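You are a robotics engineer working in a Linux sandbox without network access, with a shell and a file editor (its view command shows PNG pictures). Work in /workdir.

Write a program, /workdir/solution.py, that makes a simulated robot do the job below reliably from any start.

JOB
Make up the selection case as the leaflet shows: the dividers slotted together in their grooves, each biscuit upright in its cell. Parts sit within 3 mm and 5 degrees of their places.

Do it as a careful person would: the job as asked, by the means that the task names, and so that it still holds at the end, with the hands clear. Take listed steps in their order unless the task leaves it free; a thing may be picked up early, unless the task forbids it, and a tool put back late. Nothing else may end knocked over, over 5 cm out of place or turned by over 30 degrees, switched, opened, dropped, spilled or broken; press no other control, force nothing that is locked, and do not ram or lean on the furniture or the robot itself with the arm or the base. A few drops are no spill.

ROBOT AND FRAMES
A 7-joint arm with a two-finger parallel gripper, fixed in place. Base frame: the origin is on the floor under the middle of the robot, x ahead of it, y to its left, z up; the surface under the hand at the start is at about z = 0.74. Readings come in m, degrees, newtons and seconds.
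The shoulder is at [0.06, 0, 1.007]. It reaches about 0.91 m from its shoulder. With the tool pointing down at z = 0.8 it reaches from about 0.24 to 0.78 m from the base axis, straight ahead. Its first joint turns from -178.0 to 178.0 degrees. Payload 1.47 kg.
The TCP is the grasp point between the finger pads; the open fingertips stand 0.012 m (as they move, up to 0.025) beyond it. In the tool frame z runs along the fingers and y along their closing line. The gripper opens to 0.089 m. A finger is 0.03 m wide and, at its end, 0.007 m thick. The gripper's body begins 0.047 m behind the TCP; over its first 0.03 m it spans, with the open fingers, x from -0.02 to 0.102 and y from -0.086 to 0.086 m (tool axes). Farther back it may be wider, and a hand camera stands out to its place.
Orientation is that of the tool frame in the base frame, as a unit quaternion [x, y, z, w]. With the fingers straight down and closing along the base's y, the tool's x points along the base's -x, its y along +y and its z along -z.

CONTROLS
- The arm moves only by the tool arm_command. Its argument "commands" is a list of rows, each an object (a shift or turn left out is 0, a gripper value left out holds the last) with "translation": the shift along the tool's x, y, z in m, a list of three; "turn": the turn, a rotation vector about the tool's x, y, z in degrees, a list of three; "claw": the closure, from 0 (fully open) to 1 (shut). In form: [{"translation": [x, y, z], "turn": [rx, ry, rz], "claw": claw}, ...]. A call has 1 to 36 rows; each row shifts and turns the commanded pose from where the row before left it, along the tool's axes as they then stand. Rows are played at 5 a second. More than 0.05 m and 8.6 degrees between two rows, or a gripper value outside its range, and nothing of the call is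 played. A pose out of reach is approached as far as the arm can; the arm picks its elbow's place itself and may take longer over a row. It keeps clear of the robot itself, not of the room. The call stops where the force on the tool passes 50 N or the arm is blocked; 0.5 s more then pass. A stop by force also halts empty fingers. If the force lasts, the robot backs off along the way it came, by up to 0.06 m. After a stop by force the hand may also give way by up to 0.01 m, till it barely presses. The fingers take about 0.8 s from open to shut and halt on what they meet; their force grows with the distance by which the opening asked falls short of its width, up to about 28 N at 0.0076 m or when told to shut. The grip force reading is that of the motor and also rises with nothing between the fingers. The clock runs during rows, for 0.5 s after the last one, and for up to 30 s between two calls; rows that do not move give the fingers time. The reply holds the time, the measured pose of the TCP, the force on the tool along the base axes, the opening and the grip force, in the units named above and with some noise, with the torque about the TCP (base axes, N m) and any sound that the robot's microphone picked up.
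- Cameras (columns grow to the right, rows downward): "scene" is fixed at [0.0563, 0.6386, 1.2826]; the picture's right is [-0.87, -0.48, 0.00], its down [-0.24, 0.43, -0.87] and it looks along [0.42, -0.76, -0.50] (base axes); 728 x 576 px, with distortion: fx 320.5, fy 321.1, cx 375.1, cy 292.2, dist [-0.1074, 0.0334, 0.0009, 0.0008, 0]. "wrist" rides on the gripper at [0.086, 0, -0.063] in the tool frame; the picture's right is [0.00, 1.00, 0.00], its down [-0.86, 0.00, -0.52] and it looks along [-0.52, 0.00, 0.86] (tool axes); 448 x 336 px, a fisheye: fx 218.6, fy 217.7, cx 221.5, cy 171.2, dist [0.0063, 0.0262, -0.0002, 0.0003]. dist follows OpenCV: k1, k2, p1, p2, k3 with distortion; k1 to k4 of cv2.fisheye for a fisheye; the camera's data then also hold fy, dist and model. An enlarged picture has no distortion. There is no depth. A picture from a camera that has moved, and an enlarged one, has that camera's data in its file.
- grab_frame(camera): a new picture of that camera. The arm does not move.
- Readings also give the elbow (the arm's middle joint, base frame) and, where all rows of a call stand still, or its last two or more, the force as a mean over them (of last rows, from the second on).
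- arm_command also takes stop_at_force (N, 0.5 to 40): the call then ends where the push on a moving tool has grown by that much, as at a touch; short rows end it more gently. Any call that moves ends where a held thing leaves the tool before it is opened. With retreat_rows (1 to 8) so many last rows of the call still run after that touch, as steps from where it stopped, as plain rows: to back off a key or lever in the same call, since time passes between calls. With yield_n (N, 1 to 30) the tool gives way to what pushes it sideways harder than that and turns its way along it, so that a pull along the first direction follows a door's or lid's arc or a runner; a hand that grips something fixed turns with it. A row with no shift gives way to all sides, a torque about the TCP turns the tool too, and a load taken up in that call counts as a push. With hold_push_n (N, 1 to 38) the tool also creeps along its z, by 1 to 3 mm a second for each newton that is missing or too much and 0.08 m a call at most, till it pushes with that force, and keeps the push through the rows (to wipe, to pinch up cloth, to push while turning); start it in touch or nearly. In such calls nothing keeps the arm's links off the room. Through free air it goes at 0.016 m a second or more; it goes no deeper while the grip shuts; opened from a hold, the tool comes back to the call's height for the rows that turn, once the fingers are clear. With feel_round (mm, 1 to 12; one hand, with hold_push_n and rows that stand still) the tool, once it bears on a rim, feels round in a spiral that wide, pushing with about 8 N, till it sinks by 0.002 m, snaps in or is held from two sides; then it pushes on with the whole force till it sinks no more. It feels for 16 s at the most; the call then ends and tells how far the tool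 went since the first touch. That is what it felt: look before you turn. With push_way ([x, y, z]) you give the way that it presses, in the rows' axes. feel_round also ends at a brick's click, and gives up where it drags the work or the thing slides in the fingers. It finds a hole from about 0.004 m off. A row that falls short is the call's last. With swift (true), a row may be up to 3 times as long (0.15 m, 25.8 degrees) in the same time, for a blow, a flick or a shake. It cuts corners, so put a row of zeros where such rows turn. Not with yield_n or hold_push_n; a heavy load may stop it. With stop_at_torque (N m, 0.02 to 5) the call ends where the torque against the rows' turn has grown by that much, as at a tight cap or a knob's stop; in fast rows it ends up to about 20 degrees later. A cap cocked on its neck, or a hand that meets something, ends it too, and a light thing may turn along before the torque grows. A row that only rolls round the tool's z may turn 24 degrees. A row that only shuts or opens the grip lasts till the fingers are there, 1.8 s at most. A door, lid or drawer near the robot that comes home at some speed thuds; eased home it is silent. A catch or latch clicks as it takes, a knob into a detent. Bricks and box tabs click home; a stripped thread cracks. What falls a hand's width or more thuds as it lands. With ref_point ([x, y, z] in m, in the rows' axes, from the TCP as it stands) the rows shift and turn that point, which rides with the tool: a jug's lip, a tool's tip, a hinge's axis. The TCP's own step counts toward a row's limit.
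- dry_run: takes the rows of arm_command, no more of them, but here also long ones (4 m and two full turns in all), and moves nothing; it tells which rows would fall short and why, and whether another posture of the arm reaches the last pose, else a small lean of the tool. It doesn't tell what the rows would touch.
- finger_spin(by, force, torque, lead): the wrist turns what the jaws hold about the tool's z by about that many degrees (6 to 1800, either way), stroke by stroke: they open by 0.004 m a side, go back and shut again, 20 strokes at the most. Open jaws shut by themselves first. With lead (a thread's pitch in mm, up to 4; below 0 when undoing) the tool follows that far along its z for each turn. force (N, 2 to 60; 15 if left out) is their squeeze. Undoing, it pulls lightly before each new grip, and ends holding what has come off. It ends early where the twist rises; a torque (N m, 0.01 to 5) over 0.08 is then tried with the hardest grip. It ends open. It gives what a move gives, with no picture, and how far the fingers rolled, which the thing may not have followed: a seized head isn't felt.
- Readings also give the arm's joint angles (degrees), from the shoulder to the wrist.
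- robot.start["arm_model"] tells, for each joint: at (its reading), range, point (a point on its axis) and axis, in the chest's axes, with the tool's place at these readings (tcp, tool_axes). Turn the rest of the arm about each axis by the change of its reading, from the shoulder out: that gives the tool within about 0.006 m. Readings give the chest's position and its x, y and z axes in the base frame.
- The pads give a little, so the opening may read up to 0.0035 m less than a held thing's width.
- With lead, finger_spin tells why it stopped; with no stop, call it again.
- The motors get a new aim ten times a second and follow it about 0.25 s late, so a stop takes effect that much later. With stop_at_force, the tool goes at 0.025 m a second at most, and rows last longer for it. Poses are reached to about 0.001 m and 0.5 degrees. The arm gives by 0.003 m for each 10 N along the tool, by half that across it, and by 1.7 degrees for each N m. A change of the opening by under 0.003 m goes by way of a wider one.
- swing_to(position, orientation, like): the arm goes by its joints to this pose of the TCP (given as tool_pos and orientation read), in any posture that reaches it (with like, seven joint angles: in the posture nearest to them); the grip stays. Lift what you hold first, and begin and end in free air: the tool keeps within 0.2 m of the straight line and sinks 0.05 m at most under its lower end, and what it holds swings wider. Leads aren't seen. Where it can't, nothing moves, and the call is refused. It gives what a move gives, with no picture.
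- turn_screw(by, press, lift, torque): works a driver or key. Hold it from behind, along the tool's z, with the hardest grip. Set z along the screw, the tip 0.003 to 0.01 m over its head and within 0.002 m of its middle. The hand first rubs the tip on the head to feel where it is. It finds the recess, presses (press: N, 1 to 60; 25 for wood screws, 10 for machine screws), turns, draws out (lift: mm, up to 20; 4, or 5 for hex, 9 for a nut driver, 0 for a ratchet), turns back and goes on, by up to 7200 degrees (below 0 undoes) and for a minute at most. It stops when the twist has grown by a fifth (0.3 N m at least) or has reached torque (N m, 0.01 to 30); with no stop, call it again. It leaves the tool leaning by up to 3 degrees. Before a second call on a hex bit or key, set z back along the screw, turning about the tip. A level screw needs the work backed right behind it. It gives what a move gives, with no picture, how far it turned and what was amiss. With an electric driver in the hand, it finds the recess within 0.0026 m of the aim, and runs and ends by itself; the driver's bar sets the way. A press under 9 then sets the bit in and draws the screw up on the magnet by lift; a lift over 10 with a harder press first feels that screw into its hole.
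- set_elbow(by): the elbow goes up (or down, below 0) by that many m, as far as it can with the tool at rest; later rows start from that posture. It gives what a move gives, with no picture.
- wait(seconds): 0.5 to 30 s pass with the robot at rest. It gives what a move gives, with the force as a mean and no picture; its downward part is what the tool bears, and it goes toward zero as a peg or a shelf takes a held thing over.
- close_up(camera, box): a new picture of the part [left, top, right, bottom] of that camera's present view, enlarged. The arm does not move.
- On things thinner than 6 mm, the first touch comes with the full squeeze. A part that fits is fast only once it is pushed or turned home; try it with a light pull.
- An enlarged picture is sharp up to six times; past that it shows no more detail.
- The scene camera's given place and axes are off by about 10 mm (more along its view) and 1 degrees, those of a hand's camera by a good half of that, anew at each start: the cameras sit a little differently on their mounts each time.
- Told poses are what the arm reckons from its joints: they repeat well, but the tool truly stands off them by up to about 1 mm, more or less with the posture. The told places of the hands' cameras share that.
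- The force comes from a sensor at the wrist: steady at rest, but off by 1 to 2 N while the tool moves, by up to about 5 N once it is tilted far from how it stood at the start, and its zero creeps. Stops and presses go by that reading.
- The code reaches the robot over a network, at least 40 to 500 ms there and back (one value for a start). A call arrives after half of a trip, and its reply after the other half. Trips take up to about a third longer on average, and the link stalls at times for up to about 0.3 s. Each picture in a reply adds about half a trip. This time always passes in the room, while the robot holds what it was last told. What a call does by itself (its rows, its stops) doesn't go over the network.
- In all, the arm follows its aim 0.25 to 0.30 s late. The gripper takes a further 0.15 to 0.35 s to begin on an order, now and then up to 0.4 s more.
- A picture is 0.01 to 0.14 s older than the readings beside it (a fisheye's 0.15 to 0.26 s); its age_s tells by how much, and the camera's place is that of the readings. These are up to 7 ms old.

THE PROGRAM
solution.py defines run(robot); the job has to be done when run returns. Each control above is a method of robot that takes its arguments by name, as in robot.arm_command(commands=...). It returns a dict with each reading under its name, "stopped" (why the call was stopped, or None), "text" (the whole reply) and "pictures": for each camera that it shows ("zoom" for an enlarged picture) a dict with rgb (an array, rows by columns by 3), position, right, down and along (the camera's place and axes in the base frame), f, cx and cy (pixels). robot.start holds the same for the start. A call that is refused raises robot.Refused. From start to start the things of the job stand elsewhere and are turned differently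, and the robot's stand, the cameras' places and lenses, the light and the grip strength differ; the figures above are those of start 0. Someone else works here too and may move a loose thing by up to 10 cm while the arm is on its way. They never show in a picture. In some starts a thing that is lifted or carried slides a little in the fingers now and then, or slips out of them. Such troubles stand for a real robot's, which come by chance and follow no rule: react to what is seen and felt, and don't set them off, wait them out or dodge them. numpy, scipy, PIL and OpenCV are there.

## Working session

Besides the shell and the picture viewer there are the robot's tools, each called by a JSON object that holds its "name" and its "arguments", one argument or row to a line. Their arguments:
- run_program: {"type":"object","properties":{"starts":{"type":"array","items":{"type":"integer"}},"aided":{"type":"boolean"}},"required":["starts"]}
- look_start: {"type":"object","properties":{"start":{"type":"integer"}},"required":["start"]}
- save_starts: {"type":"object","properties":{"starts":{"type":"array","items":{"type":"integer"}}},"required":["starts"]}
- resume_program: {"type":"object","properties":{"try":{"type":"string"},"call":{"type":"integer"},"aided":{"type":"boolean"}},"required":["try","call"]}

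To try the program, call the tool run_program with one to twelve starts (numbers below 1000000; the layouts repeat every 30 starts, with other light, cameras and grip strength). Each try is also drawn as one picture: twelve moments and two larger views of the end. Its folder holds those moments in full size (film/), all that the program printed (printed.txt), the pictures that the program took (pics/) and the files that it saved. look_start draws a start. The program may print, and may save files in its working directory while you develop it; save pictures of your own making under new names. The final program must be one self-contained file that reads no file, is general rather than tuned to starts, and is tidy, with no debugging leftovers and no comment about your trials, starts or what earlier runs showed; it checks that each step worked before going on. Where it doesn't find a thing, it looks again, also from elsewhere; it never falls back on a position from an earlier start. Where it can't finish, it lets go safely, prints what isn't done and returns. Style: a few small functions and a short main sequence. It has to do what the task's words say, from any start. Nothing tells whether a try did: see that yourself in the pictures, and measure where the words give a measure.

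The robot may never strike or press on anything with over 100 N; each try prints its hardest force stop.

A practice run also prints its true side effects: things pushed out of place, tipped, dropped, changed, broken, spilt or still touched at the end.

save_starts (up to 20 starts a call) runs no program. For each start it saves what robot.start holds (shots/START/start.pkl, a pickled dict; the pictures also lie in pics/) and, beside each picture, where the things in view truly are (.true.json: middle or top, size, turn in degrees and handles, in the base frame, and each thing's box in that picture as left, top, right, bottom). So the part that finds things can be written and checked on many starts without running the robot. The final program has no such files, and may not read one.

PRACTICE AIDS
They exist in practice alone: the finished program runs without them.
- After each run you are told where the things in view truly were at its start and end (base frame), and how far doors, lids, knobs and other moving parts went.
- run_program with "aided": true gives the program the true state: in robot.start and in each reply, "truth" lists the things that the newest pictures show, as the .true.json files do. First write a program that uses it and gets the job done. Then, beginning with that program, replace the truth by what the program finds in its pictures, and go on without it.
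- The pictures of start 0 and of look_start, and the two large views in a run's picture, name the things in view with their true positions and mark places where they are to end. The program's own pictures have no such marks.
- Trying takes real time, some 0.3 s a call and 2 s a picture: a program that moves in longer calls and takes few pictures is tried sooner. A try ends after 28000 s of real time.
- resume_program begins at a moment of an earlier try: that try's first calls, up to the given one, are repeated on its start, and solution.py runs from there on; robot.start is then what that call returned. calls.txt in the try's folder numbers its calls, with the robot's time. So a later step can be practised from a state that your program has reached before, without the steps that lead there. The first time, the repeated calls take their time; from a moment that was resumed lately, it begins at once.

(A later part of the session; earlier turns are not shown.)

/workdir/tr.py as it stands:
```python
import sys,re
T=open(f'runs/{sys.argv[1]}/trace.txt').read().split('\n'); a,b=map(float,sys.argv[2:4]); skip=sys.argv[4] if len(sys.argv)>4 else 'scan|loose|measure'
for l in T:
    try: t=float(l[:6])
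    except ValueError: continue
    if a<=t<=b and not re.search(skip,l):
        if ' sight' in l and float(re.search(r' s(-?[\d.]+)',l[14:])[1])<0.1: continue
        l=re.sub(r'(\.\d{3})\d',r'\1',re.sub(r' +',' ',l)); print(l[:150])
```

```bash
cd /workdir && cat p4_job.py
```

```text
# ---------------------------------------------------------------- handling

# The hand poses in which a thing can be taken, the fingers' opening as they come, squeeze and leave, and the widest
# opening that they can show with nothing but that thing between them.
Hold = namedtuple('Hold', 'poses wide shut free widest', defaults=[0.046])
BY_FACES, BY_EDGES = (0.026, 0.0, 0.02, 0.0065), (0.033, 0.02, 0.033, 0.0265)


def hold_for(bench, thing):
    kind, place, _ = thing
    foot, lengthwise = place[:3], place[3] + np.array([0, 180])
    if kind in STANDING:
        return Hold(reaching(foot + 0.018 * Z, 0.014, lengthwise, range(0, 36, 5), (0, -3, 3)), *BY_FACES)
    if kind in FALLEN:
        poses = reaching(foot - 0.004 * Z, 0.0247, lengthwise, range(0, RAKING_LEAN, 5))
        return Hold(poses if bench.can_work(poses, BY_EDGES[0]).any() else rakes(place), *BY_EDGES)
    if bench.over_case(place) and foot[2] < CASE_FLOOR + 0.01:
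        inward = -np.clip(wrap(relative(place, bench.case), PITCH), -0.0025, 0.0025) @ sides(bench.case[3])
        tips, headings = np.r_[foot[:2], CASE_FLOOR + 0.0185] + inward, bench.case[3] + np.arange(0, 360, 90)
        return Hold(reaching(tips, 0.0237, headings, range(0, 21, 5)), 0.0425, 0.032, 0.0425)
    if kind in TUMBLED:
        return Hold(reaching(foot + 0.015 * Z, 0.016, lengthwise, (-15, 20, 40, 60)), 0.064, 0.033, 0.054)
    headings = range(-150, 151, 10)
    return Hold(np.r_[reaching(foot + 0.0155 * Z, 0.0237, headings, range(0, 21, 5)),
                      reaching(foot + 0.0175 * Z, 0.018, headings, range(25, 71, 5))], 0.054, 0.034, 0.0425)


def landings(thing, grasp, goal):
    """The hand poses that bring a thing, taken with this grasp, onto the goal."""
    kind, place, _ = thing
    if kind in FALLEN:
        turns = np.array([180 * (abs(wrap(grasp[3] - place[3])) > 90)])
    else:
        turns = np.arange(0, 360, 180 if kind in STANDING else 90)
    held = (grasp[:3] - place[:3]) @ sides(grasp[3])[0], grasp[2] - place[2] - 0.012
    turned = grid(wrap(goal[3] + turns), [grasp[4]], (0, -3, 3) if kind in STANDING else [0]).reshape(-1, 3)
    offsets = Rotation.from_euler('ZX', turned[:, ::2], degrees=True).apply([held[0], 0, held[1]])
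    return np.c_[goal[:3] + 0.012 * Z + offsets, turned]


def plan_grasp(bench, thing, part):
    """The grasp that suits both the taking and the placing, and has the thing midway between the fingers."""
    hold, goal = hold_for(bench, thing), bench.goal(bench.corner(thing.kind) if thing.kind in FALLEN else part)
    ends = np.concatenate([landings(thing, grasp, goal) for grasp in hold.poses])
    placing = bench.effort(ends, hold.free, goal).reshape(len(hold.poses), -1).min(1)
    askew = np.array([abs(relative(thing.place, grasp)[1]) for grasp in hold.poses])
    extra = np.minimum(placing, 100) + 20000 * np.maximum(askew - 0.0014, 0)
    return bench.choose(hold.poses, hold.wide, thing.place, extra)


def approach(arm, bench, guess, part, sidestep):
    """Confirms and measures a thing from two sides. Gives it, with the hand near its grasp, or else None."""
    def look_at(thing, which):
        pose = viewpoints(plan_grasp(bench, thing, part), part.kind)[which]
        return bench.look_from(shifted(pose, sidestep * bearing(pose[3]) + abs(sidestep) * Z))

    arm.grip(hold_for(bench, guess).wide)
    above = look_at(guess, 0)
    cup = next(cups(guess.kind, [above], guess.place, (0.05, 0.05)), None) if guess.kind in TUMBLED else None
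    kinds = [kind for kind in SEARCHES if kind.endswith(part.kind)]
    thing = max((sight(kind, guess.place, above) for kind in kinds), key=lambda thing: thing.score)
    if thing.kind in FALLEN and thing.score >= (1.6 * SEEN if bench.is_fixture(thing) else SEEN):
        return thing
    if thing.score < SEEN or bench.is_fixture(thing):
        return cup
    aside = look_at(thing, 1)
    if bench.over_case(thing.place):
        bench.track_case([above, aside])
    thing = triangulate(thing, above, aside)
    return thing if thing.score >= SEEN and flank_fits(thing, aside) else cup


def guesses(bench, kind):
    """Where a thing of this kind may be: first as last known, then as fresh looks round the table suggest."""
    for shift, count in ((None, 1), (0.0, 4), (0.075, 6), (-0.075, 8)):
        if shift is not None:
            bench.survey(shift)
        yield from filter(None, (bench.take_guess(kind) for _ in range(count)))


def find(arm, bench, part):
    """Goes to a thing of the part's kind. Glare or shadow can hide it, so a likely place gets several looks."""
    for guess in guesses(bench, part.kind):
        for sidestep in (0, 0.03, -0.03) if guess.score > 0.35 else [0]:
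            with contextlib.suppress(OutOfReach):
                thing = approach(arm, bench, guess, part, sidestep)
                if thing:
                    return thing
    raise Missing('it is not to be found within reach')


def sits_at(thing, goal, tolerance):
    kind, place, score = thing
    aligned = kind in TOPPINGS or abs(wrap(place[3] - goal[3], 360 if kind in FALLEN else 180)) < 5
    down = place[2] - goal[2] < (0.004 if kind in STANDING else 0.025 if kind in FALLEN else 0.01)
    return score >= SEEN and aligned and down and apart(place, goal) < tolerance


def release(arm, opening):
    arm.grip(opening)
    arm.move(backed(arm.pose, 0.022), hover(arm.pose), step=0.02)


def pick(arm, bench, hold, grasps, leeway=0.01):
    """Tries the grasps in turn, each to within the leeway of its depth, and lifts. Gives the pose that took hold."""
    for grasp in grasps:
        bench.travel(hover(grasp))
        arm.grip(hold.wide)
        arm.settle(backed(grasp, 0.012 + leeway))
        short = arm.lower(grasp, force=4)
        if short < leeway:
            if short > 0.0015:
                arm.move(shifted(arm.pose, 0.0005 * Z))
            arm.grip(hold.shut)
        if arm.holding and arm.opening < hold.widest:
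            arm.taken_from = arm.pose, hold.wide
            arm.move(shifted(arm.pose, 0.025 * Z), step=0.01)
            return arm.taken_from[0]
        release(arm, hold.wide)
    raise EmptyHanded('the fingers did not get hold of it')


def set_down(arm, bench, pose, opening):
    bench.travel(hover(pose))
    arm.lower(shifted(pose, -0.006 * Z))
    release(arm, opening)


def put_aside(arm, bench, thing, grasp):
    """Sets a held biscuit down where it is easy to take; a tumbled one gets a quarter turn on the way."""
    if thing.kind in TUMBLED:
        grasp = reaching(thing.place[:3] + 0.012 * Z, 0.016, [0], [62])[0]
    spot = bench.free_spot(thing.place, grasp)
    set_down(arm, bench, shifted(grasp, spot[:3] - thing.place[:3]), 0.054)
    return Thing(thing.kind, spot, 1.0)


def carry(arm, bench, part, thing, grasp, opening):
    """Brings the held thing over its goal, and gives its landing pose once the case is seen to be there."""
    def landing():
        return bench.choose(landings(thing, grasp, bench.goal(part)), opening, bench.goal(part))

    for attempt in range(5):
        views = [bench.look_from(pose) for pose in viewpoints(landing(), 'case')]
        if not arm.holding:
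            raise Trouble('it slipped out of the fingers')
        if bench.track_case(views):
            return landing()
        if attempt % 2:
            bench.survey()
    raise Trouble('the case cannot be measured')


def slot_in(arm, landing):
    """Pushes a divider home; where it catches, it is tried a little farther along."""
    for nudge in (0, 0.0015, -0.0015, 0.003, -0.003):
        aim = shifted(landing, nudge * bearing(landing[3]) - 0.002 * Z)
        arm.settle(shifted(aim, 0.038 * Z))
        height = arm.lower(aim, force=5)
        for _ in range(2):
            if height > 0.006:
                height = arm.lower(aim, force=6)
        if height < 0.01:
            break


def stand_in(arm, landing):
    """Lowers a thing in the case, as deep as the fingers fit between the walls."""
    tips = landing[2] + fingertip(arm.opening) * axes(landing)[2, 2] - CASE_FLOOR
    aim = shifted(landing, max(0.018 - tips, 0) * Z)
    arm.settle(shifted(aim, 0.03 * Z))
    if arm.lower(aim) > 0.009 and arm.lower(aim) > 0.009:
        raise Trouble('something is in its way in the case')
    if apart(arm.pose, aim) > 0.0004:
        arm.move(np.r_[aim[:2], arm.pose[2:]])


def feel(arm, bench, pose):
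    """Lowers the shut fingertips onto what is under this pose; tells at what height they touch."""
    arm.grip(0.0)
    bench.travel(hover(pose))
    arm.lower(shifted(pose, -0.02 * Z))
    return arm.pose[2]


def drag(arm, bench, pose, shift, press=0.003):
    """Draws what is under this pose along, with the fingertips pressed on it or hooked behind its wall."""
    feel(arm, bench, pose)
    pressed = shifted(arm.pose, -press * Z)
    arm.move(pressed, shifted(pressed, shift), step=0.003, stop_at_force=12)
    arm.move(hover(arm.pose))


def drag_clear(arm, bench, grasp):
    """Feels which side of a fallen divider is blocked, and draws it the other way."""
    away = min(np.outer([0.02, -0.02], sides(grasp[3])[1]), key=lambda side: feel(arm, bench, shifted(grasp, side)))
    drag(arm, bench, grasp, 0.8 * away)


def get_case_in_reach(arm, bench):
    """Draws the case a little nearer if the arm does not reach all the places in it."""
    holds = [hold_for(bench, Thing(part.kind, bench.goal(part), 1.0)) for part in PARTS]
    spare = min(working_slack(hold.poses).max() for hold in holds)
    if spare < 0.01:
        yaw = wrap(bench.case[3], 90)
        floor = np.r_[bench.case[:2], CASE_FLOOR] - 0.078 * bearing(yaw)
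        pose = reaching(floor, fingertip(0), [yaw + 90], [0])[0]
        drag(arm, bench, pose, (spare - 0.03) * bearing(yaw), press=-0.004)
        bench.survey()


def rescue(arm, bench, thing):
    """Lays or stands a dropped divider across a corner of the case. Gives it as it should then be."""
    hold, rest = hold_for(bench, thing), bench.corner(thing.kind)
    middle = plan_grasp(bench, thing, rest)
    if middle[4] >= RAKING_LEAN:
        drag(arm, bench, middle, -0.035 * bearing(middle[3]))
        raise OutOfReach('it had to be drawn nearer first')
    aside, deeper = [0.05, 0.0035] @ sides(middle[3]), -0.015 * Z * (thing.kind in FALLEN)
    grasps = np.array([shifted(middle, shift) for shift in (0 * Z, deeper, deeper + aside, deeper - aside)])
    try:
        grasp = pick(arm, bench, hold, grasps[bench.can_work(grasps, hold.wide)], leeway=0.035)
    except EmptyHanded:
        if thing.kind in FALLEN:
            drag_clear(arm, bench, middle)
        raise
    arm.move(hover(arm.pose))
    if not bench.can_work(landings(thing, grasp, bench.goal(rest)), hold.free).any():
        rest = rest._replace(turn=rest.turn + 180)  # from there it is turned round with a better grasp
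    set_down(arm, bench, carry(arm, bench, rest, thing, grasp, hold.free), hold.free)
    return Thing(thing.kind, bench.goal(rest), 1.0)


def stand_up(arm, bench, kind, place):
    """Turns a divider that lies across the case's corner onto its edge there. Gives it as it should then be."""
    hold, rest = Hold(scoops(place), *BY_FACES), bench.goal(bench.corner(kind))
    grasp = bench.choose(hold.poses, hold.wide, place)
    upright = np.r_[rest[:3] + 0.032 * Z, grasp[3], 0, 0]
    bench.travel(hover(upright))
    pick(arm, bench, hold, [grasp], leeway=0.02)
    set_down(arm, bench, upright, hold.free)
    return Thing(kind, rest, 1.0)


def bring(arm, bench, part, thing):
    """Takes the thing to the part's place, or to a halt on the way there. Gives it as it should then stand."""
    astray = thing.kind in FALLEN or thing.kind in STANDING and thing.place[2] > RACK_FLOOR + 0.004
    if astray and not sits_at(thing, bench.goal(bench.corner(thing.kind)), 0.007):
        return rescue(arm, bench, thing)
    if thing.kind in FALLEN:
        return stand_up(arm, bench, part.kind, thing.place)
    hold = hold_for(bench, thing)
    grasp = pick(arm, bench, hold, [plan_grasp(bench, thing, part)])
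    if thing.kind in TUMBLED or thing.kind in TOPPINGS and grasp[4] > 22:  # such a lean does not fit into a cell
        return put_aside(arm, bench, thing, grasp)
    if part.kind in TOPPINGS and apart(thing.place, bench.goal(part)) < 0.015:  # it only has to be centred
        landing = min(landings(thing, grasp, bench.goal(part)), key=lambda pose: abs(pose[3] - grasp[3]))
    else:
        landing = carry(arm, bench, part, thing, grasp, hold.free)
    (slot_in if part.kind in STANDING else stand_in)(arm, landing)
    release(arm, hold.free)
    return Thing(part.kind, bench.goal(part), 1.0)


def free_hand(arm, bench):
    """Puts back what a failed step left in the hand; an arm that stays strained does so without turning it."""
    bench.ease_arm()
    if arm.holding:
        pose, opening = arm.taken_from
        set_down(arm, bench, np.r_[pose[:3], arm.pose[3:]] if arm.strained else pose, opening)
        bench.ease_arm()


def title(part):
    return f'{part.kind} {"divider" if part.kind in STANDING else "biscuit"} for place {part.along, part.across}'


def install(arm, bench, part, closeness=0.0021):
    """Fetches the part and puts it in the case, till it is seen to sit in its place; tells whether it does."""
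    for attempt in range(20):
        try:
            free_hand(arm, bench)
            if part.kind in STANDING:
                get_case_in_reach(arm, bench)
            thing = find(arm, bench, part)
            tolerance = 0.02 if part.kind in STANDING else closeness + 0.0004 * (attempt > 8)
            if thing.kind == part.kind and sits_at(thing, bench.goal(part), tolerance):
                bench.done.append(part)
                return True
            moved = bring(arm, bench, part, thing)
            bench.loose.append(moved)
        except Trouble as trouble:
            print(f'{title(part)}: {trouble}')
            if isinstance(trouble, Missing):
                break
            bench.loose, bench.mishap = [], arm.pose
    return False


# ---------------------------------------------------------------- the job

def get_ready(arm, bench):
    arm.unwind()
    for shift in (0.0, 0.0, 0.06):
        with contextlib.suppress(Trouble):
            return bench.tune_camera(shift)
    raise Trouble('the case cannot be made out')


def fill_case(arm, bench):
    for part in PARTS:
        if part not in bench.done and not install(arm, bench, part) and part.kind in STANDING:
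            raise Trouble('the biscuits cannot go in without the dividers')


def look_over(arm, bench):
    """Checks the filled case, and sees again to each biscuit that no longer seems to sit in its place."""
    free_hand(arm, bench)
    arm.grip(OPEN)
    views = bench.case_views()
    if not bench.track_case(views):
        bench.survey()
    for part in [part for part in bench.done if part.kind in TOPPINGS
                 and not sits_at(measure(part.kind, bench.goal(part), views), bench.goal(part), 0.0022)]:
        bench.done.remove(part)
        bench.loose.append(Thing(part.kind, bench.goal(part), 1.0))
        install(arm, bench, part, closeness=0.0026)


def run(robot):
    arm = Arm(robot)
    bench = Bench(arm)
    try:
        get_ready(arm, bench)
        fill_case(arm, bench)
        look_over(arm, bench)
    except Exception as trouble:  # whatever it is, the hand still has to be freed and taken clear
        print(f'Stopped: {trouble}')
    with contextlib.suppress(Trouble, robot.Refused):
        free_hand(arm, bench)
        bench.travel(REST)
    left = [title(part) for part in PARTS if part not in bench.done]
    print('Not done: ' + ', '.join(left) if left else 'The selection case is made up.')
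```

```bash
cd /workdir && grep -E "scan|sight|PRINT|SITS|picked|loose" runs/050_start26/trace.txt | cut -c1-150 | awk '$1>440' | head -110
```

```text
 446.1   picked [ 0.5694 -0.2862  0.7835 90.1621 -0.      0.    ] 0.0396 15.8
 455.0 scan
 467.1   measure 91 scan case [0.65   0.0162 0.74   0.1   ] s0.22 err [ 0.  -0.8  0. ] dyaw 89.1 tilt 0
 467.1 loose cho(0.41,0.04)0.36 pis(0.57,-0.20)0.59 pis(0.81,-0.28)0.52 gem(0.47,-0.06)0.49 gem(0.67,-0.17)0.42
 476.7 PRINT chocolate biscuit for place (0, 1): stopped in row 7: the held thing left the tool; the commanded pose is now the measured one
 476.7 scan
 487.4   measure 95 scan case [0.6498 0.0149 0.74   0.9   ] s0.27 err [-0.2 -2.1  0. ] dyaw 89.9 tilt 0
 487.4 loose cho(0.61,0.25)0.65 cho(0.41,0.04)0.43 pis(0.57,-0.20)0.58 pis(0.81,-0.28)0.50 gem(0.47,-0.06)0.47
 498.5   sight 96 chocolate [0.607  0.2458 0.742  0.    ] s0.65 err [-0.  -1.2 -6. ] dyaw 0.0 tilt 0
 511.6   picked [ 0.6068  0.2463  0.7876 89.8379  0.0812 -0.0809] 0.0392 15.8
 521.1 scan
 533.2   measure 105 scan case [0.65   0.0151 0.74   0.85  ] s0.22 err [ 0.  -1.9  0. ] dyaw 89.8 tilt 0
 533.2 loose cho(0.41,0.04)0.37 pis(0.57,-0.20)0.58 pis(0.81,-0.28)0.51 gem(0.47,-0.06)0.45 gem(0.67,-0.17)0.41 tumled(0.60,0.13)0.20
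 557.7   sight 108 chocolate [0.5877 0.0154 0.746  0.    ] s0.62 err [-0.3 -1.6  0. ] dyaw 0.0 tilt 0
 559.8   SITS True chocolate [-0.3 -0.1 -0.4] s0.58
 563.9   sight 110 chocolate [0.41  0.038 0.742 0.   ] s0.61 err [-1. -1.  2.] dyaw 0.0 tilt 0
 577.4   picked [ 0.4108  0.0378  0.7793 90.4049 -0.      0.    ] 0.04 16.2
 595.6   sight 114 chocolate [0.7106 0.0175 0.746  0.    ] s0.64 err [-0.4 -1.5  0. ] dyaw 0.0 tilt 0
 597.7   SITS True chocolate [-0.1  1.5 -0.4] s0.64
 602.6   sight 116 pistachio [ 0.5713 -0.2042  0.742   0.    ] s0.45 err [-0.7 -1.2 -2. ] dyaw 0.0 tilt 0
 606.7   sight 118 pistachio [ 0.5715 -0.2045  0.742   0.    ] s0.00 err [ 1.5 86.5 -2. ] dyaw 0.0 tilt 0
 608.7   sight 119 pistachio [ 0.5715 -0.2045  0.742   0.    ] s0.00 err [ 1.5 86.5 -2. ] dyaw 0.0 tilt 0
 608.7 scan
 619.8   measure 123 scan case [0.6495 0.0151 0.74   0.8   ] s0.26 err [ 0.5 -1.9  0. ] dyaw 89.8 tilt 0
 619.8 loose pis(0.57,-0.29)0.58 pis(0.81,-0.28)0.52 gem(0.47,-0.06)0.45 gem(0.67,-0.17)0.41
 629.6   sight 124 pistachio [ 0.5695 -0.2925  0.742   0.    ] s0.48 err [-0.5 -1.5 -2. ] dyaw 0.0 tilt 0
 643.1   picked [ 0.5692 -0.2927  0.783  89.919  -0.0001  0.162 ] 0.04 16.2
 657.6   sight 128 pistachio [ 0.5874 -0.0468  0.746   0.    ] s0.50 err [-0.6 -0.8  0. ] dyaw 0.0 tilt 0
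 659.7   SITS True pistachio [0.1 0.2 2.9] s0.45
 666.6   sight 130 pistachio [ 0.8147 -0.283   0.742   0.    ] s0.46 err [-1.3 -0.   2. ] dyaw -0.0 tilt 0
 679.7   picked [  0.809   -0.2782   0.7742 -40.1158  25.169    0.0936] 0.0392 16.3
 692.9   sight 132 pistachio [ 0.6085 -0.2126  0.74    0.    ] s0.48 err [-0.5 -0.6 -4. ] dyaw -0.0 tilt 0
 705.3   picked [  0.6092  -0.2127   0.7824 -89.6758  -0.0005  -0.1621] 0.0396 15.6
 722.4   sight 136 pistachio [0.7104 0.0797 0.746  0.    ] s0.51 err [ 0.4 -0.3  0. ] dyaw -0.0 tilt 0
 724.5   SITS True pistachio [0.1 0.3 0. ] s0.42
 729.0   sight 138 gem [ 0.47   -0.0588  0.742   0.    ] s0.40 err [0.  0.2 2. ] dyaw -0.0 tilt 0
 742.4   picked [  0.4706  -0.0587   0.7795 -89.9997   0.4052   0.081 ] 0.0396 15.6
 758.6   sight 142 gem [0.5873 0.0788 0.746  0.    ] s0.42 err [ 0.3 -0.2  0. ] dyaw -0.0 tilt 0
 760.7   SITS True gem [ 0.5 -0.1 -1.3] s0.39
 764.9   sight 144 gem [ 0.6743 -0.1718  0.742   0.    ] s0.40 err [ 0.3  0.2 -2. ] dyaw 0.0 tilt 0
 778.1   picked [  0.6739  -0.1729   0.782  -90.1621  -0.1621  -0.0002] 0.0392 16.0
 793.8   sight 148 gem [ 0.7124 -0.0439  0.746   0.    ] s0.41 err [ 0.4 -0.9  0. ] dyaw 0.0 tilt 0
 795.9   SITS True gem [ 0.7 -0.3 -1. ] s0.40
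 806.5   SITS True lemon [2. 0. 0.] s0.48
 806.5   SITS True jam [-0.2  0.5  0. ] s0.42
 806.5   SITS True jam [-1.   0.6  0. ] s0.47
 806.5   SITS True chocolate [-0.  -0.1  0. ] s0.40
 806.5   SITS True chocolate [0.2 1.1 0. ] s0.40
 806.5   SITS True pistachio [-0.2  0.3  0. ] s0.38
 806.5   SITS True pistachio [0.4 0.5 0. ] s0.38
 806.5   SITS True gem [ 0.2 -0.9  0. ] s0.24
 806.5   SITS True gem [ 0.7 -0.5  0. ] s0.31
 809.5 PRINT The selection case is made up.
```

```bash
cd /workdir && grep -E "scan|sight|PRINT|SITS|picked|loose|triang" runs/050_start446/trace.txt | cut -c1-150 | awk '$1>460 && $1<680' | head -70; cat p9_log.py | head -80
```

```text
 467.1   sight 63 chocolate [0.7112 0.0195 0.746  0.    ] s0.66 err [0.2 0.5 0. ] dyaw -0.0 tilt 0
 469.9   SITS True chocolate [ 0.6  0.2 -0.7] s0.64
 475.1   sight 65 pistachio [ 0.5719 -0.2022  0.742   0.    ] s0.43 err [-0.1  0.8 -2. ] dyaw 0.0 tilt 0
 489.3   picked [  0.5721  -0.2023   0.7829 -90.3242   0.1621   0.0005] 0.0396 16.8
 507.7   sight 69 pistachio [ 0.5889 -0.0423  0.746   0.    ] s0.42 err [-0.1  0.7  0. ] dyaw 0.0 tilt 0
 510.3   SITS False pistachio [2.  0.8 0. ] s0.39
 524.1 PRINT pistachio biscuit for place (-1, 1): the fingers did not get hold of it
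 524.1 scan
 541.1   measure 74 scan case [0.6495 0.0193 0.74   1.1   ] s0.24 err [-0.5  1.3  0. ] dyaw -89.9 tilt 0
 541.1 loose pis(0.59,-0.04)0.62 pis(0.81,-0.28)0.49 gem(0.67,-0.17)0.52 gem(0.47,-0.06)0.51
 549.4   sight 75 pistachio [ 0.591  -0.0429  0.742   0.    ] s0.42 err [-1.   0.1 -4. ] dyaw 0.0 tilt 0
 552.0   SITS False pistachio [ 1.7 -3.8  4.5] s0.34
 565.6   picked [ 0.5905 -0.044   0.7927  1.0308 -0.2271  0.2312] 0.036 11.9
 577.7   sight 77 pistachio [ 0.5873 -0.046   0.746   0.    ] s0.44 err [-0.7  0.   0. ] dyaw 0.0 tilt 0
 580.4   SITS True pistachio [-1.4  1.2  2.4] s0.37
 585.6   sight 79 pistachio [ 0.8155 -0.2821  0.742   0.    ] s0.42 err [-0.5  1.9  2. ] dyaw -0.0 tilt 0
 603.1 PRINT pistachio biscuit for place (1, -1): the fingers did not get hold of it
 603.1 scan
 618.8   measure 84 scan case [0.6498 0.0186 0.74   1.1   ] s0.23 err [-0.2  0.6  0. ] dyaw -89.9 tilt 0
 618.8 loose pis(0.88,-0.32)0.45 gem(0.67,-0.17)0.52 gem(0.47,-0.06)0.51
 628.9   sight 85 pistachio [ 0.8793 -0.322   0.742   0.    ] s0.32 err [-1.7  2.   2. ] dyaw -0.0 tilt 0
 645.3   picked [  0.8669  -0.3175   0.7677 -20.0812  55.0978   0.3484] 0.0396 16.5
 669.1   sight 87 pistachio [ 0.6131 -0.2339  0.74    0.    ] s0.42 err [ 0.1  0.1 -4. ] dyaw -0.0 tilt 0


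# ================= development only =================
import pickle as _pk, traceback as _tb, time as _time
np.set_printoptions(suppress=True, linewidth=220, precision=4)
_N={'selection case':'case','cream divider':'cream','black divider':'black','lemon round':'lemon','jam drop':'jam','chocolate cup':'chocolate','pistachio macaron':'pistachio','iced gem':'gem'}
_f=open('trace.txt','w'); _G={'truth':[],'log':[],'t':0,'tag':''}; _print=print
def _w(*a): _print('%6.1f'%_G['t'],*a,file=_f,flush=True)
def print(*a): _w('PRINT',*a)
def _true(kind,p):
    T=[t for t in _G['truth'] if _N.get(t['name'])==kind.split()[-1]]
    return min(T,key=lambda t:np.hypot(*(np.array(t['centre'][:2])-p[:2]))) if T else None
def _err(th):
    t=_true(th.kind,th.place); s='%s %s s%.2f'%(th.kind,th.place,th.score)
    if t: s+=' err %s dyaw %.1f tilt %s'%(((th.place[:3]-np.r_[t['centre'][:2],t['foot_top_z'][0]])*1e3).round(1),wrap(th.place[3]-t['yaw'],180)*(th.kind not in TOPPINGS),t['tilt'])
    return s
def _hook(owner,name,before=None,after=None):
    get=(lambda:owner[name]) if isinstance(owner,dict) else (lambda:getattr(owner,name))
    try: fn=get()
    except (KeyError,AttributeError): return
    def g(*a,**k):
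        if before: before(*a,**k)
        old=_G['tag']; _G['tag']=old+'/'+name
        try: r=fn(*a,**k)
        finally: _G['tag']=old
        if after: after(r,*a,**k)
        return r
    owner.__setitem__(name,g) if isinstance(owner,dict) else setattr(owner,name,g)
class _Robot:
    def __init__(s,r): s.r=r; s.start=r.start; s.Refused=r.Refused
    def __getattr__(s,n):
        def g(**k):
            r=getattr(s.r,n)(**k); _G['t']=r.get('time_s',_G['t'])
            if r.get('truth') and n=='grab_frame': _G['truth']=r['truth']
            if 'short' in r['text']: _w('SHORT',r['text'][:300],r['joint angles'])
            if 'thud' in r['text'] or 'click' in r['text']: _w('SOUND',r['text'][-120:])
            if r.get('stopped') and 'as was asked' not in r['stopped']: _w('STOP',r['stopped'][:80],r['tool_pos'],r['gripper_width'])
            return r
        return g
def _looked(v,arm):
    _G['log'].append(dict(v.picture,rgb=cv2.imencode('.png',v.picture['rgb'])[1],tag=_G['tag'],part=tuple(_G.get('part',())),pose=v.pose,width=v.opening,mount=arm.mount,tint=arm.tint,truth=_G['truth'],time=_G['t'],joints=arm.reading['joint angles']))
_g=globals()
_hook(Arm,'look',after=_looked)
_hook(Bench,'__init__',after=lambda r,b,a:_G.update(bench=b,arm=a))
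_hook(Arm,'lower',after=lambda r,a,p,**k:_w('   lower',((a.pose-p)[:3]*1e3).round(1),a.reading['ft_force']))
_hook(Bench,'scan',before=lambda *a:_w('scan'))
_hook(Bench,'list_loose',after=lambda r,b,*a:_w('loose',' '.join('%s(%.2f,%.2f)%.2f'%(t.kind[:3]+t.kind[4:7]*(' ' in t.kind),*t.place[:2],t.score) for t in b.loose)))
_hook(Bench,'free_spot',after=lambda r,*a:_w('  spot',r))
_hook(_g,'calibrate',after=lambda r,*a:_w('cal',r))
_hook(_g,'measure',after=lambda r,*a,**k:'sight' in _G['tag'] or 'triang' in _G['tag'] or _w('  measure',len(_G['log'])-1,_G['tag'].split('/')[-1],_err(r)))
_hook(_g,'sight',after=lambda r,*a,**k:_w('  sight',len(_G['log'])-1,_err(r)))
_hook(_g,'triangulate',after=lambda r,*a,**k:_w('  tri',len(_G['log'])-1,_err(r)))
_hook(Arm,'unwind',before=lambda a:_w('UNWIND',a.pose.round(2),a.reading['joint angles']),after=lambda r,a:a.strained and _w('PRINT REFUSED SWING'))
_hook(_g,'stand_in',after=lambda r,a,p:_w('   stood',((a.pose-p)[:3]*1e3).round(1)))
_hook(_g,'install',before=lambda a,b,p,**k:(_G.update(part=p),_w('INSTALL',tuple(p))))
_hook(_g,'pick',after=lambda r,a,*x,**k:_w('  picked',r,a.opening,a.reading['grasp_force']))
_hook(_g,'sits_at',after=lambda r,t,g,tol:apart(t.place,g)<0.03 and _w('  SITS',r,t.kind,(np.r_[relative(t.place,g),t.place[2]-g[2]]*1e3).round(1),'s%.2f'%t.score))
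_hook(_g,'approach',after=lambda r,*a:r and r.kind in FALLEN and _w('  top_to_left',r.place,round(r.score,2),{k:v for k,v in (_true(r.kind,r.place) or {}).items() if k in('tilt','foot_top_z')}))
for _n in ('set_down','look_over','drag_clear','drag','rescue'): _hook(_g,_n,before=lambda *a,_n=_n,**k:_w('  '+_n.upper()))
#INJECT
_run=run
def run(robot):
    try:
        _run(_Robot(robot)); _G['arm'].look(); b=_G['bench']; C=_true('case',b.case)
        if C:
            b.case=np.r_[C['centre'][:2],TABLE,b.case[3]+wrap(C['yaw']-b.case[3],180)]; o=[]
            for p in PARTS:
                g=b.goal(p); t=_true(p.kind,g); o.append((np.linalg.norm(np.r_[t['centre'][:2],t['foot_top_z'][0]]-g[:3])*1e3,t['tilt']) if t else (999,0))
            _w('END',np.array(o)[:,0].round(1),'tilt',np.array(o)[:,1].max(),'cpu',round(_time.process_time()))
    except Exception: _w('CRASH',_tb.format_exc())
    finally: _pk.dump(_G['log'],open('log.pkl','wb'))
```

```bash
cd /workdir && grep -E "measure.* case " runs/050_start26/trace.txt | cut -c1-130 | head -60; python3 tr.py 050_start446 585 604 | cut -c1-150; python3 tr.py 050_start446 507 525 | cut -c1-150
```

```text
  14.3   measure 3 scan case [0.6518 0.0229 0.74   0.9   ] s0.19 err [1.8 4.9 0. ] dyaw 89.9 tilt 0
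  25.4   measure 5  case [ 0.6497  0.0172  0.74   90.8389] s0.41 err [-0.3 -0.8  0. ] dyaw -0.2 tilt 0
  25.4   measure 5  case [ 0.6497  0.017   0.74   90.9389] s0.49 err [-0.3 -1.   0. ] dyaw -0.1 tilt 0
  25.4   measure 5  case [0.6495 0.0155 0.74   1.    ] s0.26 err [-0.5 -2.5  0. ] dyaw -90.0 tilt 0
  56.0   measure 12 scan case [0.6497 0.0164 0.74   0.8   ] s0.23 err [-0.3 -1.6  0. ] dyaw 89.8 tilt 0
  93.2   measure 18 install case [ 0.6495  0.0171  0.74   90.9   ] s0.51 err [-0.5 -0.9  0. ] dyaw -0.1 tilt 0
 108.3   measure 20 approach case [ 0.6495  0.0169  0.74   91.    ] s0.43 err [-0.5 -1.1  0. ] dyaw 0.0 tilt 0
 131.8   measure 25 install case [ 0.6495  0.0167  0.74   90.9   ] s0.52 err [-0.5 -1.3  0. ] dyaw -0.1 tilt 0
 145.8   measure 27 approach case [ 0.6497  0.0168  0.74   90.8   ] s0.48 err [-0.3 -0.2  0. ] dyaw -0.2 tilt 0
 165.6   measure 34 scan case [0.6498 0.0178 0.74   0.85  ] s0.25 err [-0.2  0.8  0. ] dyaw 89.8 tilt 0
 217.6   measure 44 install case [ 0.6495  0.0167  0.74   90.85  ] s0.55 err [-0.5 -0.3  0. ] dyaw -0.1 tilt 0
 232.8   measure 46 approach case [ 0.6501  0.0165  0.74   90.85  ] s0.53 err [ 0.1 -0.5  0. ] dyaw -0.1 tilt 0
 250.2   measure 52 scan case [0.6498 0.0151 0.74   0.75  ] s0.26 err [-0.2 -1.9  0. ] dyaw 89.8 tilt 0
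 301.4   measure 61 install case [ 0.6496  0.0171  0.74   90.85  ] s0.58 err [-0.4  0.1  0. ] dyaw -0.1 tilt 0
 315.4   measure 63 approach case [ 0.6502  0.0166  0.74   90.95  ] s0.52 err [ 0.2 -0.4  0. ] dyaw -0.1 tilt 0
 338.7   measure 67 install case [ 0.6497  0.0168  0.74   90.8   ] s0.40 err [-0.3 -0.2  0. ] dyaw -0.2 tilt 0
 352.3   measure 69 approach case [ 0.6497  0.0168  0.74   90.8   ] s0.50 err [-0.3 -0.2  0. ] dyaw -0.2 tilt 0
 375.9   measure 73 install case [ 0.6499  0.0163  0.74   90.9   ] s0.47 err [-0.1 -0.7  0. ] dyaw -0.1 tilt 0
 390.6   measure 75 approach case [ 0.6497  0.0161  0.74   90.8   ] s0.52 err [-0.3 -0.9  0. ] dyaw -0.2 tilt 0
 414.2   measure 79 install case [ 0.6497  0.0165  0.74   90.8   ] s0.46 err [-0.3 -0.5  0. ] dyaw -0.2 tilt 0
 427.8   measure 81 approach case [ 0.6499  0.0165  0.74   90.8   ] s0.45 err [-0.1 -0.5  0. ] dyaw -0.2 tilt 0
 450.9   measure 85 install case [ 0.6533  0.0165  0.74   90.7   ] s0.37 err [ 3.3 -0.5  0. ] dyaw -0.3 tilt 0
 455.0   measure 87 install case [ 0.6494  0.0165  0.74   90.95  ] s0.40 err [-0.6 -0.5  0. ] dyaw -0.1 tilt 0
 467.1   measure 91 scan case [0.65   0.0162 0.74   0.1   ] s0.22 err [ 0.  -0.8  0. ] dyaw 89.1 tilt 0
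 487.4   measure 95 scan case [0.6498 0.0149 0.74   0.9   ] s0.27 err [-0.2 -2.1  0. ] dyaw 89.9 tilt 0
 516.9   measure 99 install case [ 0.6529  0.0165  0.74   90.65  ] s0.34 err [ 2.9 -0.5  0. ] dyaw -0.4 tilt 0
 521.1   measure 101 install case [ 0.6493  0.0167  0.74   90.9   ] s0.36 err [-0.7 -0.3  0. ] dyaw -0.1 tilt 0
 533.2   measure 105 scan case [0.65   0.0151 0.74   0.85  ] s0.22 err [ 0.  -1.9  0. ] dyaw 89.8 tilt 0
 544.8   measure 107 install case [ 0.6495  0.0166  0.74   90.9   ] s0.35 err [-0.5 -0.4  0. ] dyaw -0.1 tilt 0
 559.8   measure 109 approach case [ 0.6496  0.0168  0.74   91.05  ] s0.42 err [-0.4 -0.2  0. ] dyaw 0.0 tilt 0
 582.8   measure 113 install case [ 0.6501  0.0166  0.74   90.8   ] s0.44 err [ 0.1 -0.4  0. ] dyaw -0.2 tilt 0
 597.7   measure 115 approach case [ 0.6501  0.0166  0.74   90.9   ] s0.47 err [ 1.1 -0.4  0. ] dyaw -0.1 tilt 0
 619.8   measure 123 scan case [0.6495 0.0151 0.74   0.8   ] s0.26 err [ 0.5 -1.9  0. ] dyaw 89.8 tilt 0
 647.7   measure 127 install case [ 0.6492  0.0164  0.74   90.75  ] s0.34 err [ 0.2 -0.6  0. ] dyaw -0.2 tilt 0
 659.7   measure 129 approach case [ 0.6487  0.0164  0.74   90.85  ] s0.41 err [-0.3 -0.6  0. ] dyaw -0.1 tilt 0
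 710.9   measure 135 install case [ 0.6491  0.0169  0.74   90.6   ] s0.44 err [ 0.1 -0.1  0. ] dyaw -0.4 tilt 0
 724.5   measure 137 approach case [ 0.6495  0.0169  0.74   90.7   ] s0.52 err [ 0.5 -0.1  0. ] dyaw -0.3 tilt 0
 747.2   measure 141 install case [ 0.6496  0.0171  0.74   90.45  ] s0.34 err [0.6 0.1 0. ] dyaw -0.6 tilt 0
 760.7   measure 143 approach case [ 0.6497  0.0169  0.74   90.45  ] s0.43 err [ 0.7 -0.1  0. ] dyaw -0.6 tilt 0
 782.7   measure 147 install case [ 0.6492  0.0176  0.74   90.9   ] s0.43 err [0.2 0.6 0. ] dyaw -0.1 tilt 0
 795.9   measure 149 approach case [ 0.6494  0.0167  0.74   90.7   ] s0.40 err [ 0.4 -0.3  0. ] dyaw -0.3 tilt 0
 806.5   measure 151 look_over case [ 0.6492  0.0165  0.74   90.7   ] s0.45 err [ 0.2 -0.5  0. ] dyaw -0.3 tilt 0
 585.6 sight 79 pistachio [ 0.815 -0.282 0.742 0. ] s0.42 err [-0.5 1.9 2. ] dyaw -0.0 tilt 0
 588.5 tri 80 pistachio [ 0.815 -0.282 0.74 0. ] s0.39 err [-0.3 1.8 0. ] dyaw -0.0 tilt 0
 597.6 lower [ 0.4 0.2 -0.1] [0.3, 0.3, 0.8]
 603.1 PRINT pistachio biscuit for place (1, -1): the fingers did not get hold of it
 507.7 sight 69 pistachio [ 0.588 -0.042 0.746 0. ] s0.42 err [-0.1 0.7 0. ] dyaw 0.0 tilt 0
 510.3 tri 70 pistachio [ 0.588 -0.042 0.746 0. ] s0.39 err [-0.1 0.7 0. ] dyaw 0.0 tilt 0
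 510.3 SITS False pistachio [2. 0.8 0. ] s0.39
 517.1 lower [1.3 0.3 4.9] [0.2, 0.6, 0.9]
 524.1 PRINT pistachio biscuit for place (-1, 1): the fingers did not get hold of it
```

```bash
cd /workdir && cat t_im.py; ls runs/050_start446; ls runs/050_start446/film | head -20; python3 t_im.py 050_start26:t448,t451,t453,t810
```

```text
from dev import *
ims=[]
for a in sys.argv[1:]:
    r,idx=a.split(':'); L=logs(r)[r]
    for i in idx.split(','):
        p=min(L,key=lambda p:abs(p['time']-float(i[1:]))) if i[0]=='t' else L[int(i)]
        im=bgr(p); cv2.putText(im,'%s %d t%d'%(r[-2:],p['i'],p['time']),(5,20),0,0.6,(0,0,255),2); ims.append(im)
while len(ims)%3: ims.append(ims[0]*0)
cv2.imwrite('/tmp/a.png',np.vstack([np.hstack(ims[i:i+3]) for i in range(0,len(ims),3)]))
calls.txt
film
film.png
log.pkl
pics
printed.txt
solution.py
trace.txt
00_0s.png
01_44s.png
02_70s.png
03_104s.png
04_147s.png
05_213s.png
06_264s.png
07_367s.png
08_506s.png
09_666s.png
10_741s.png
11_857s.png
```

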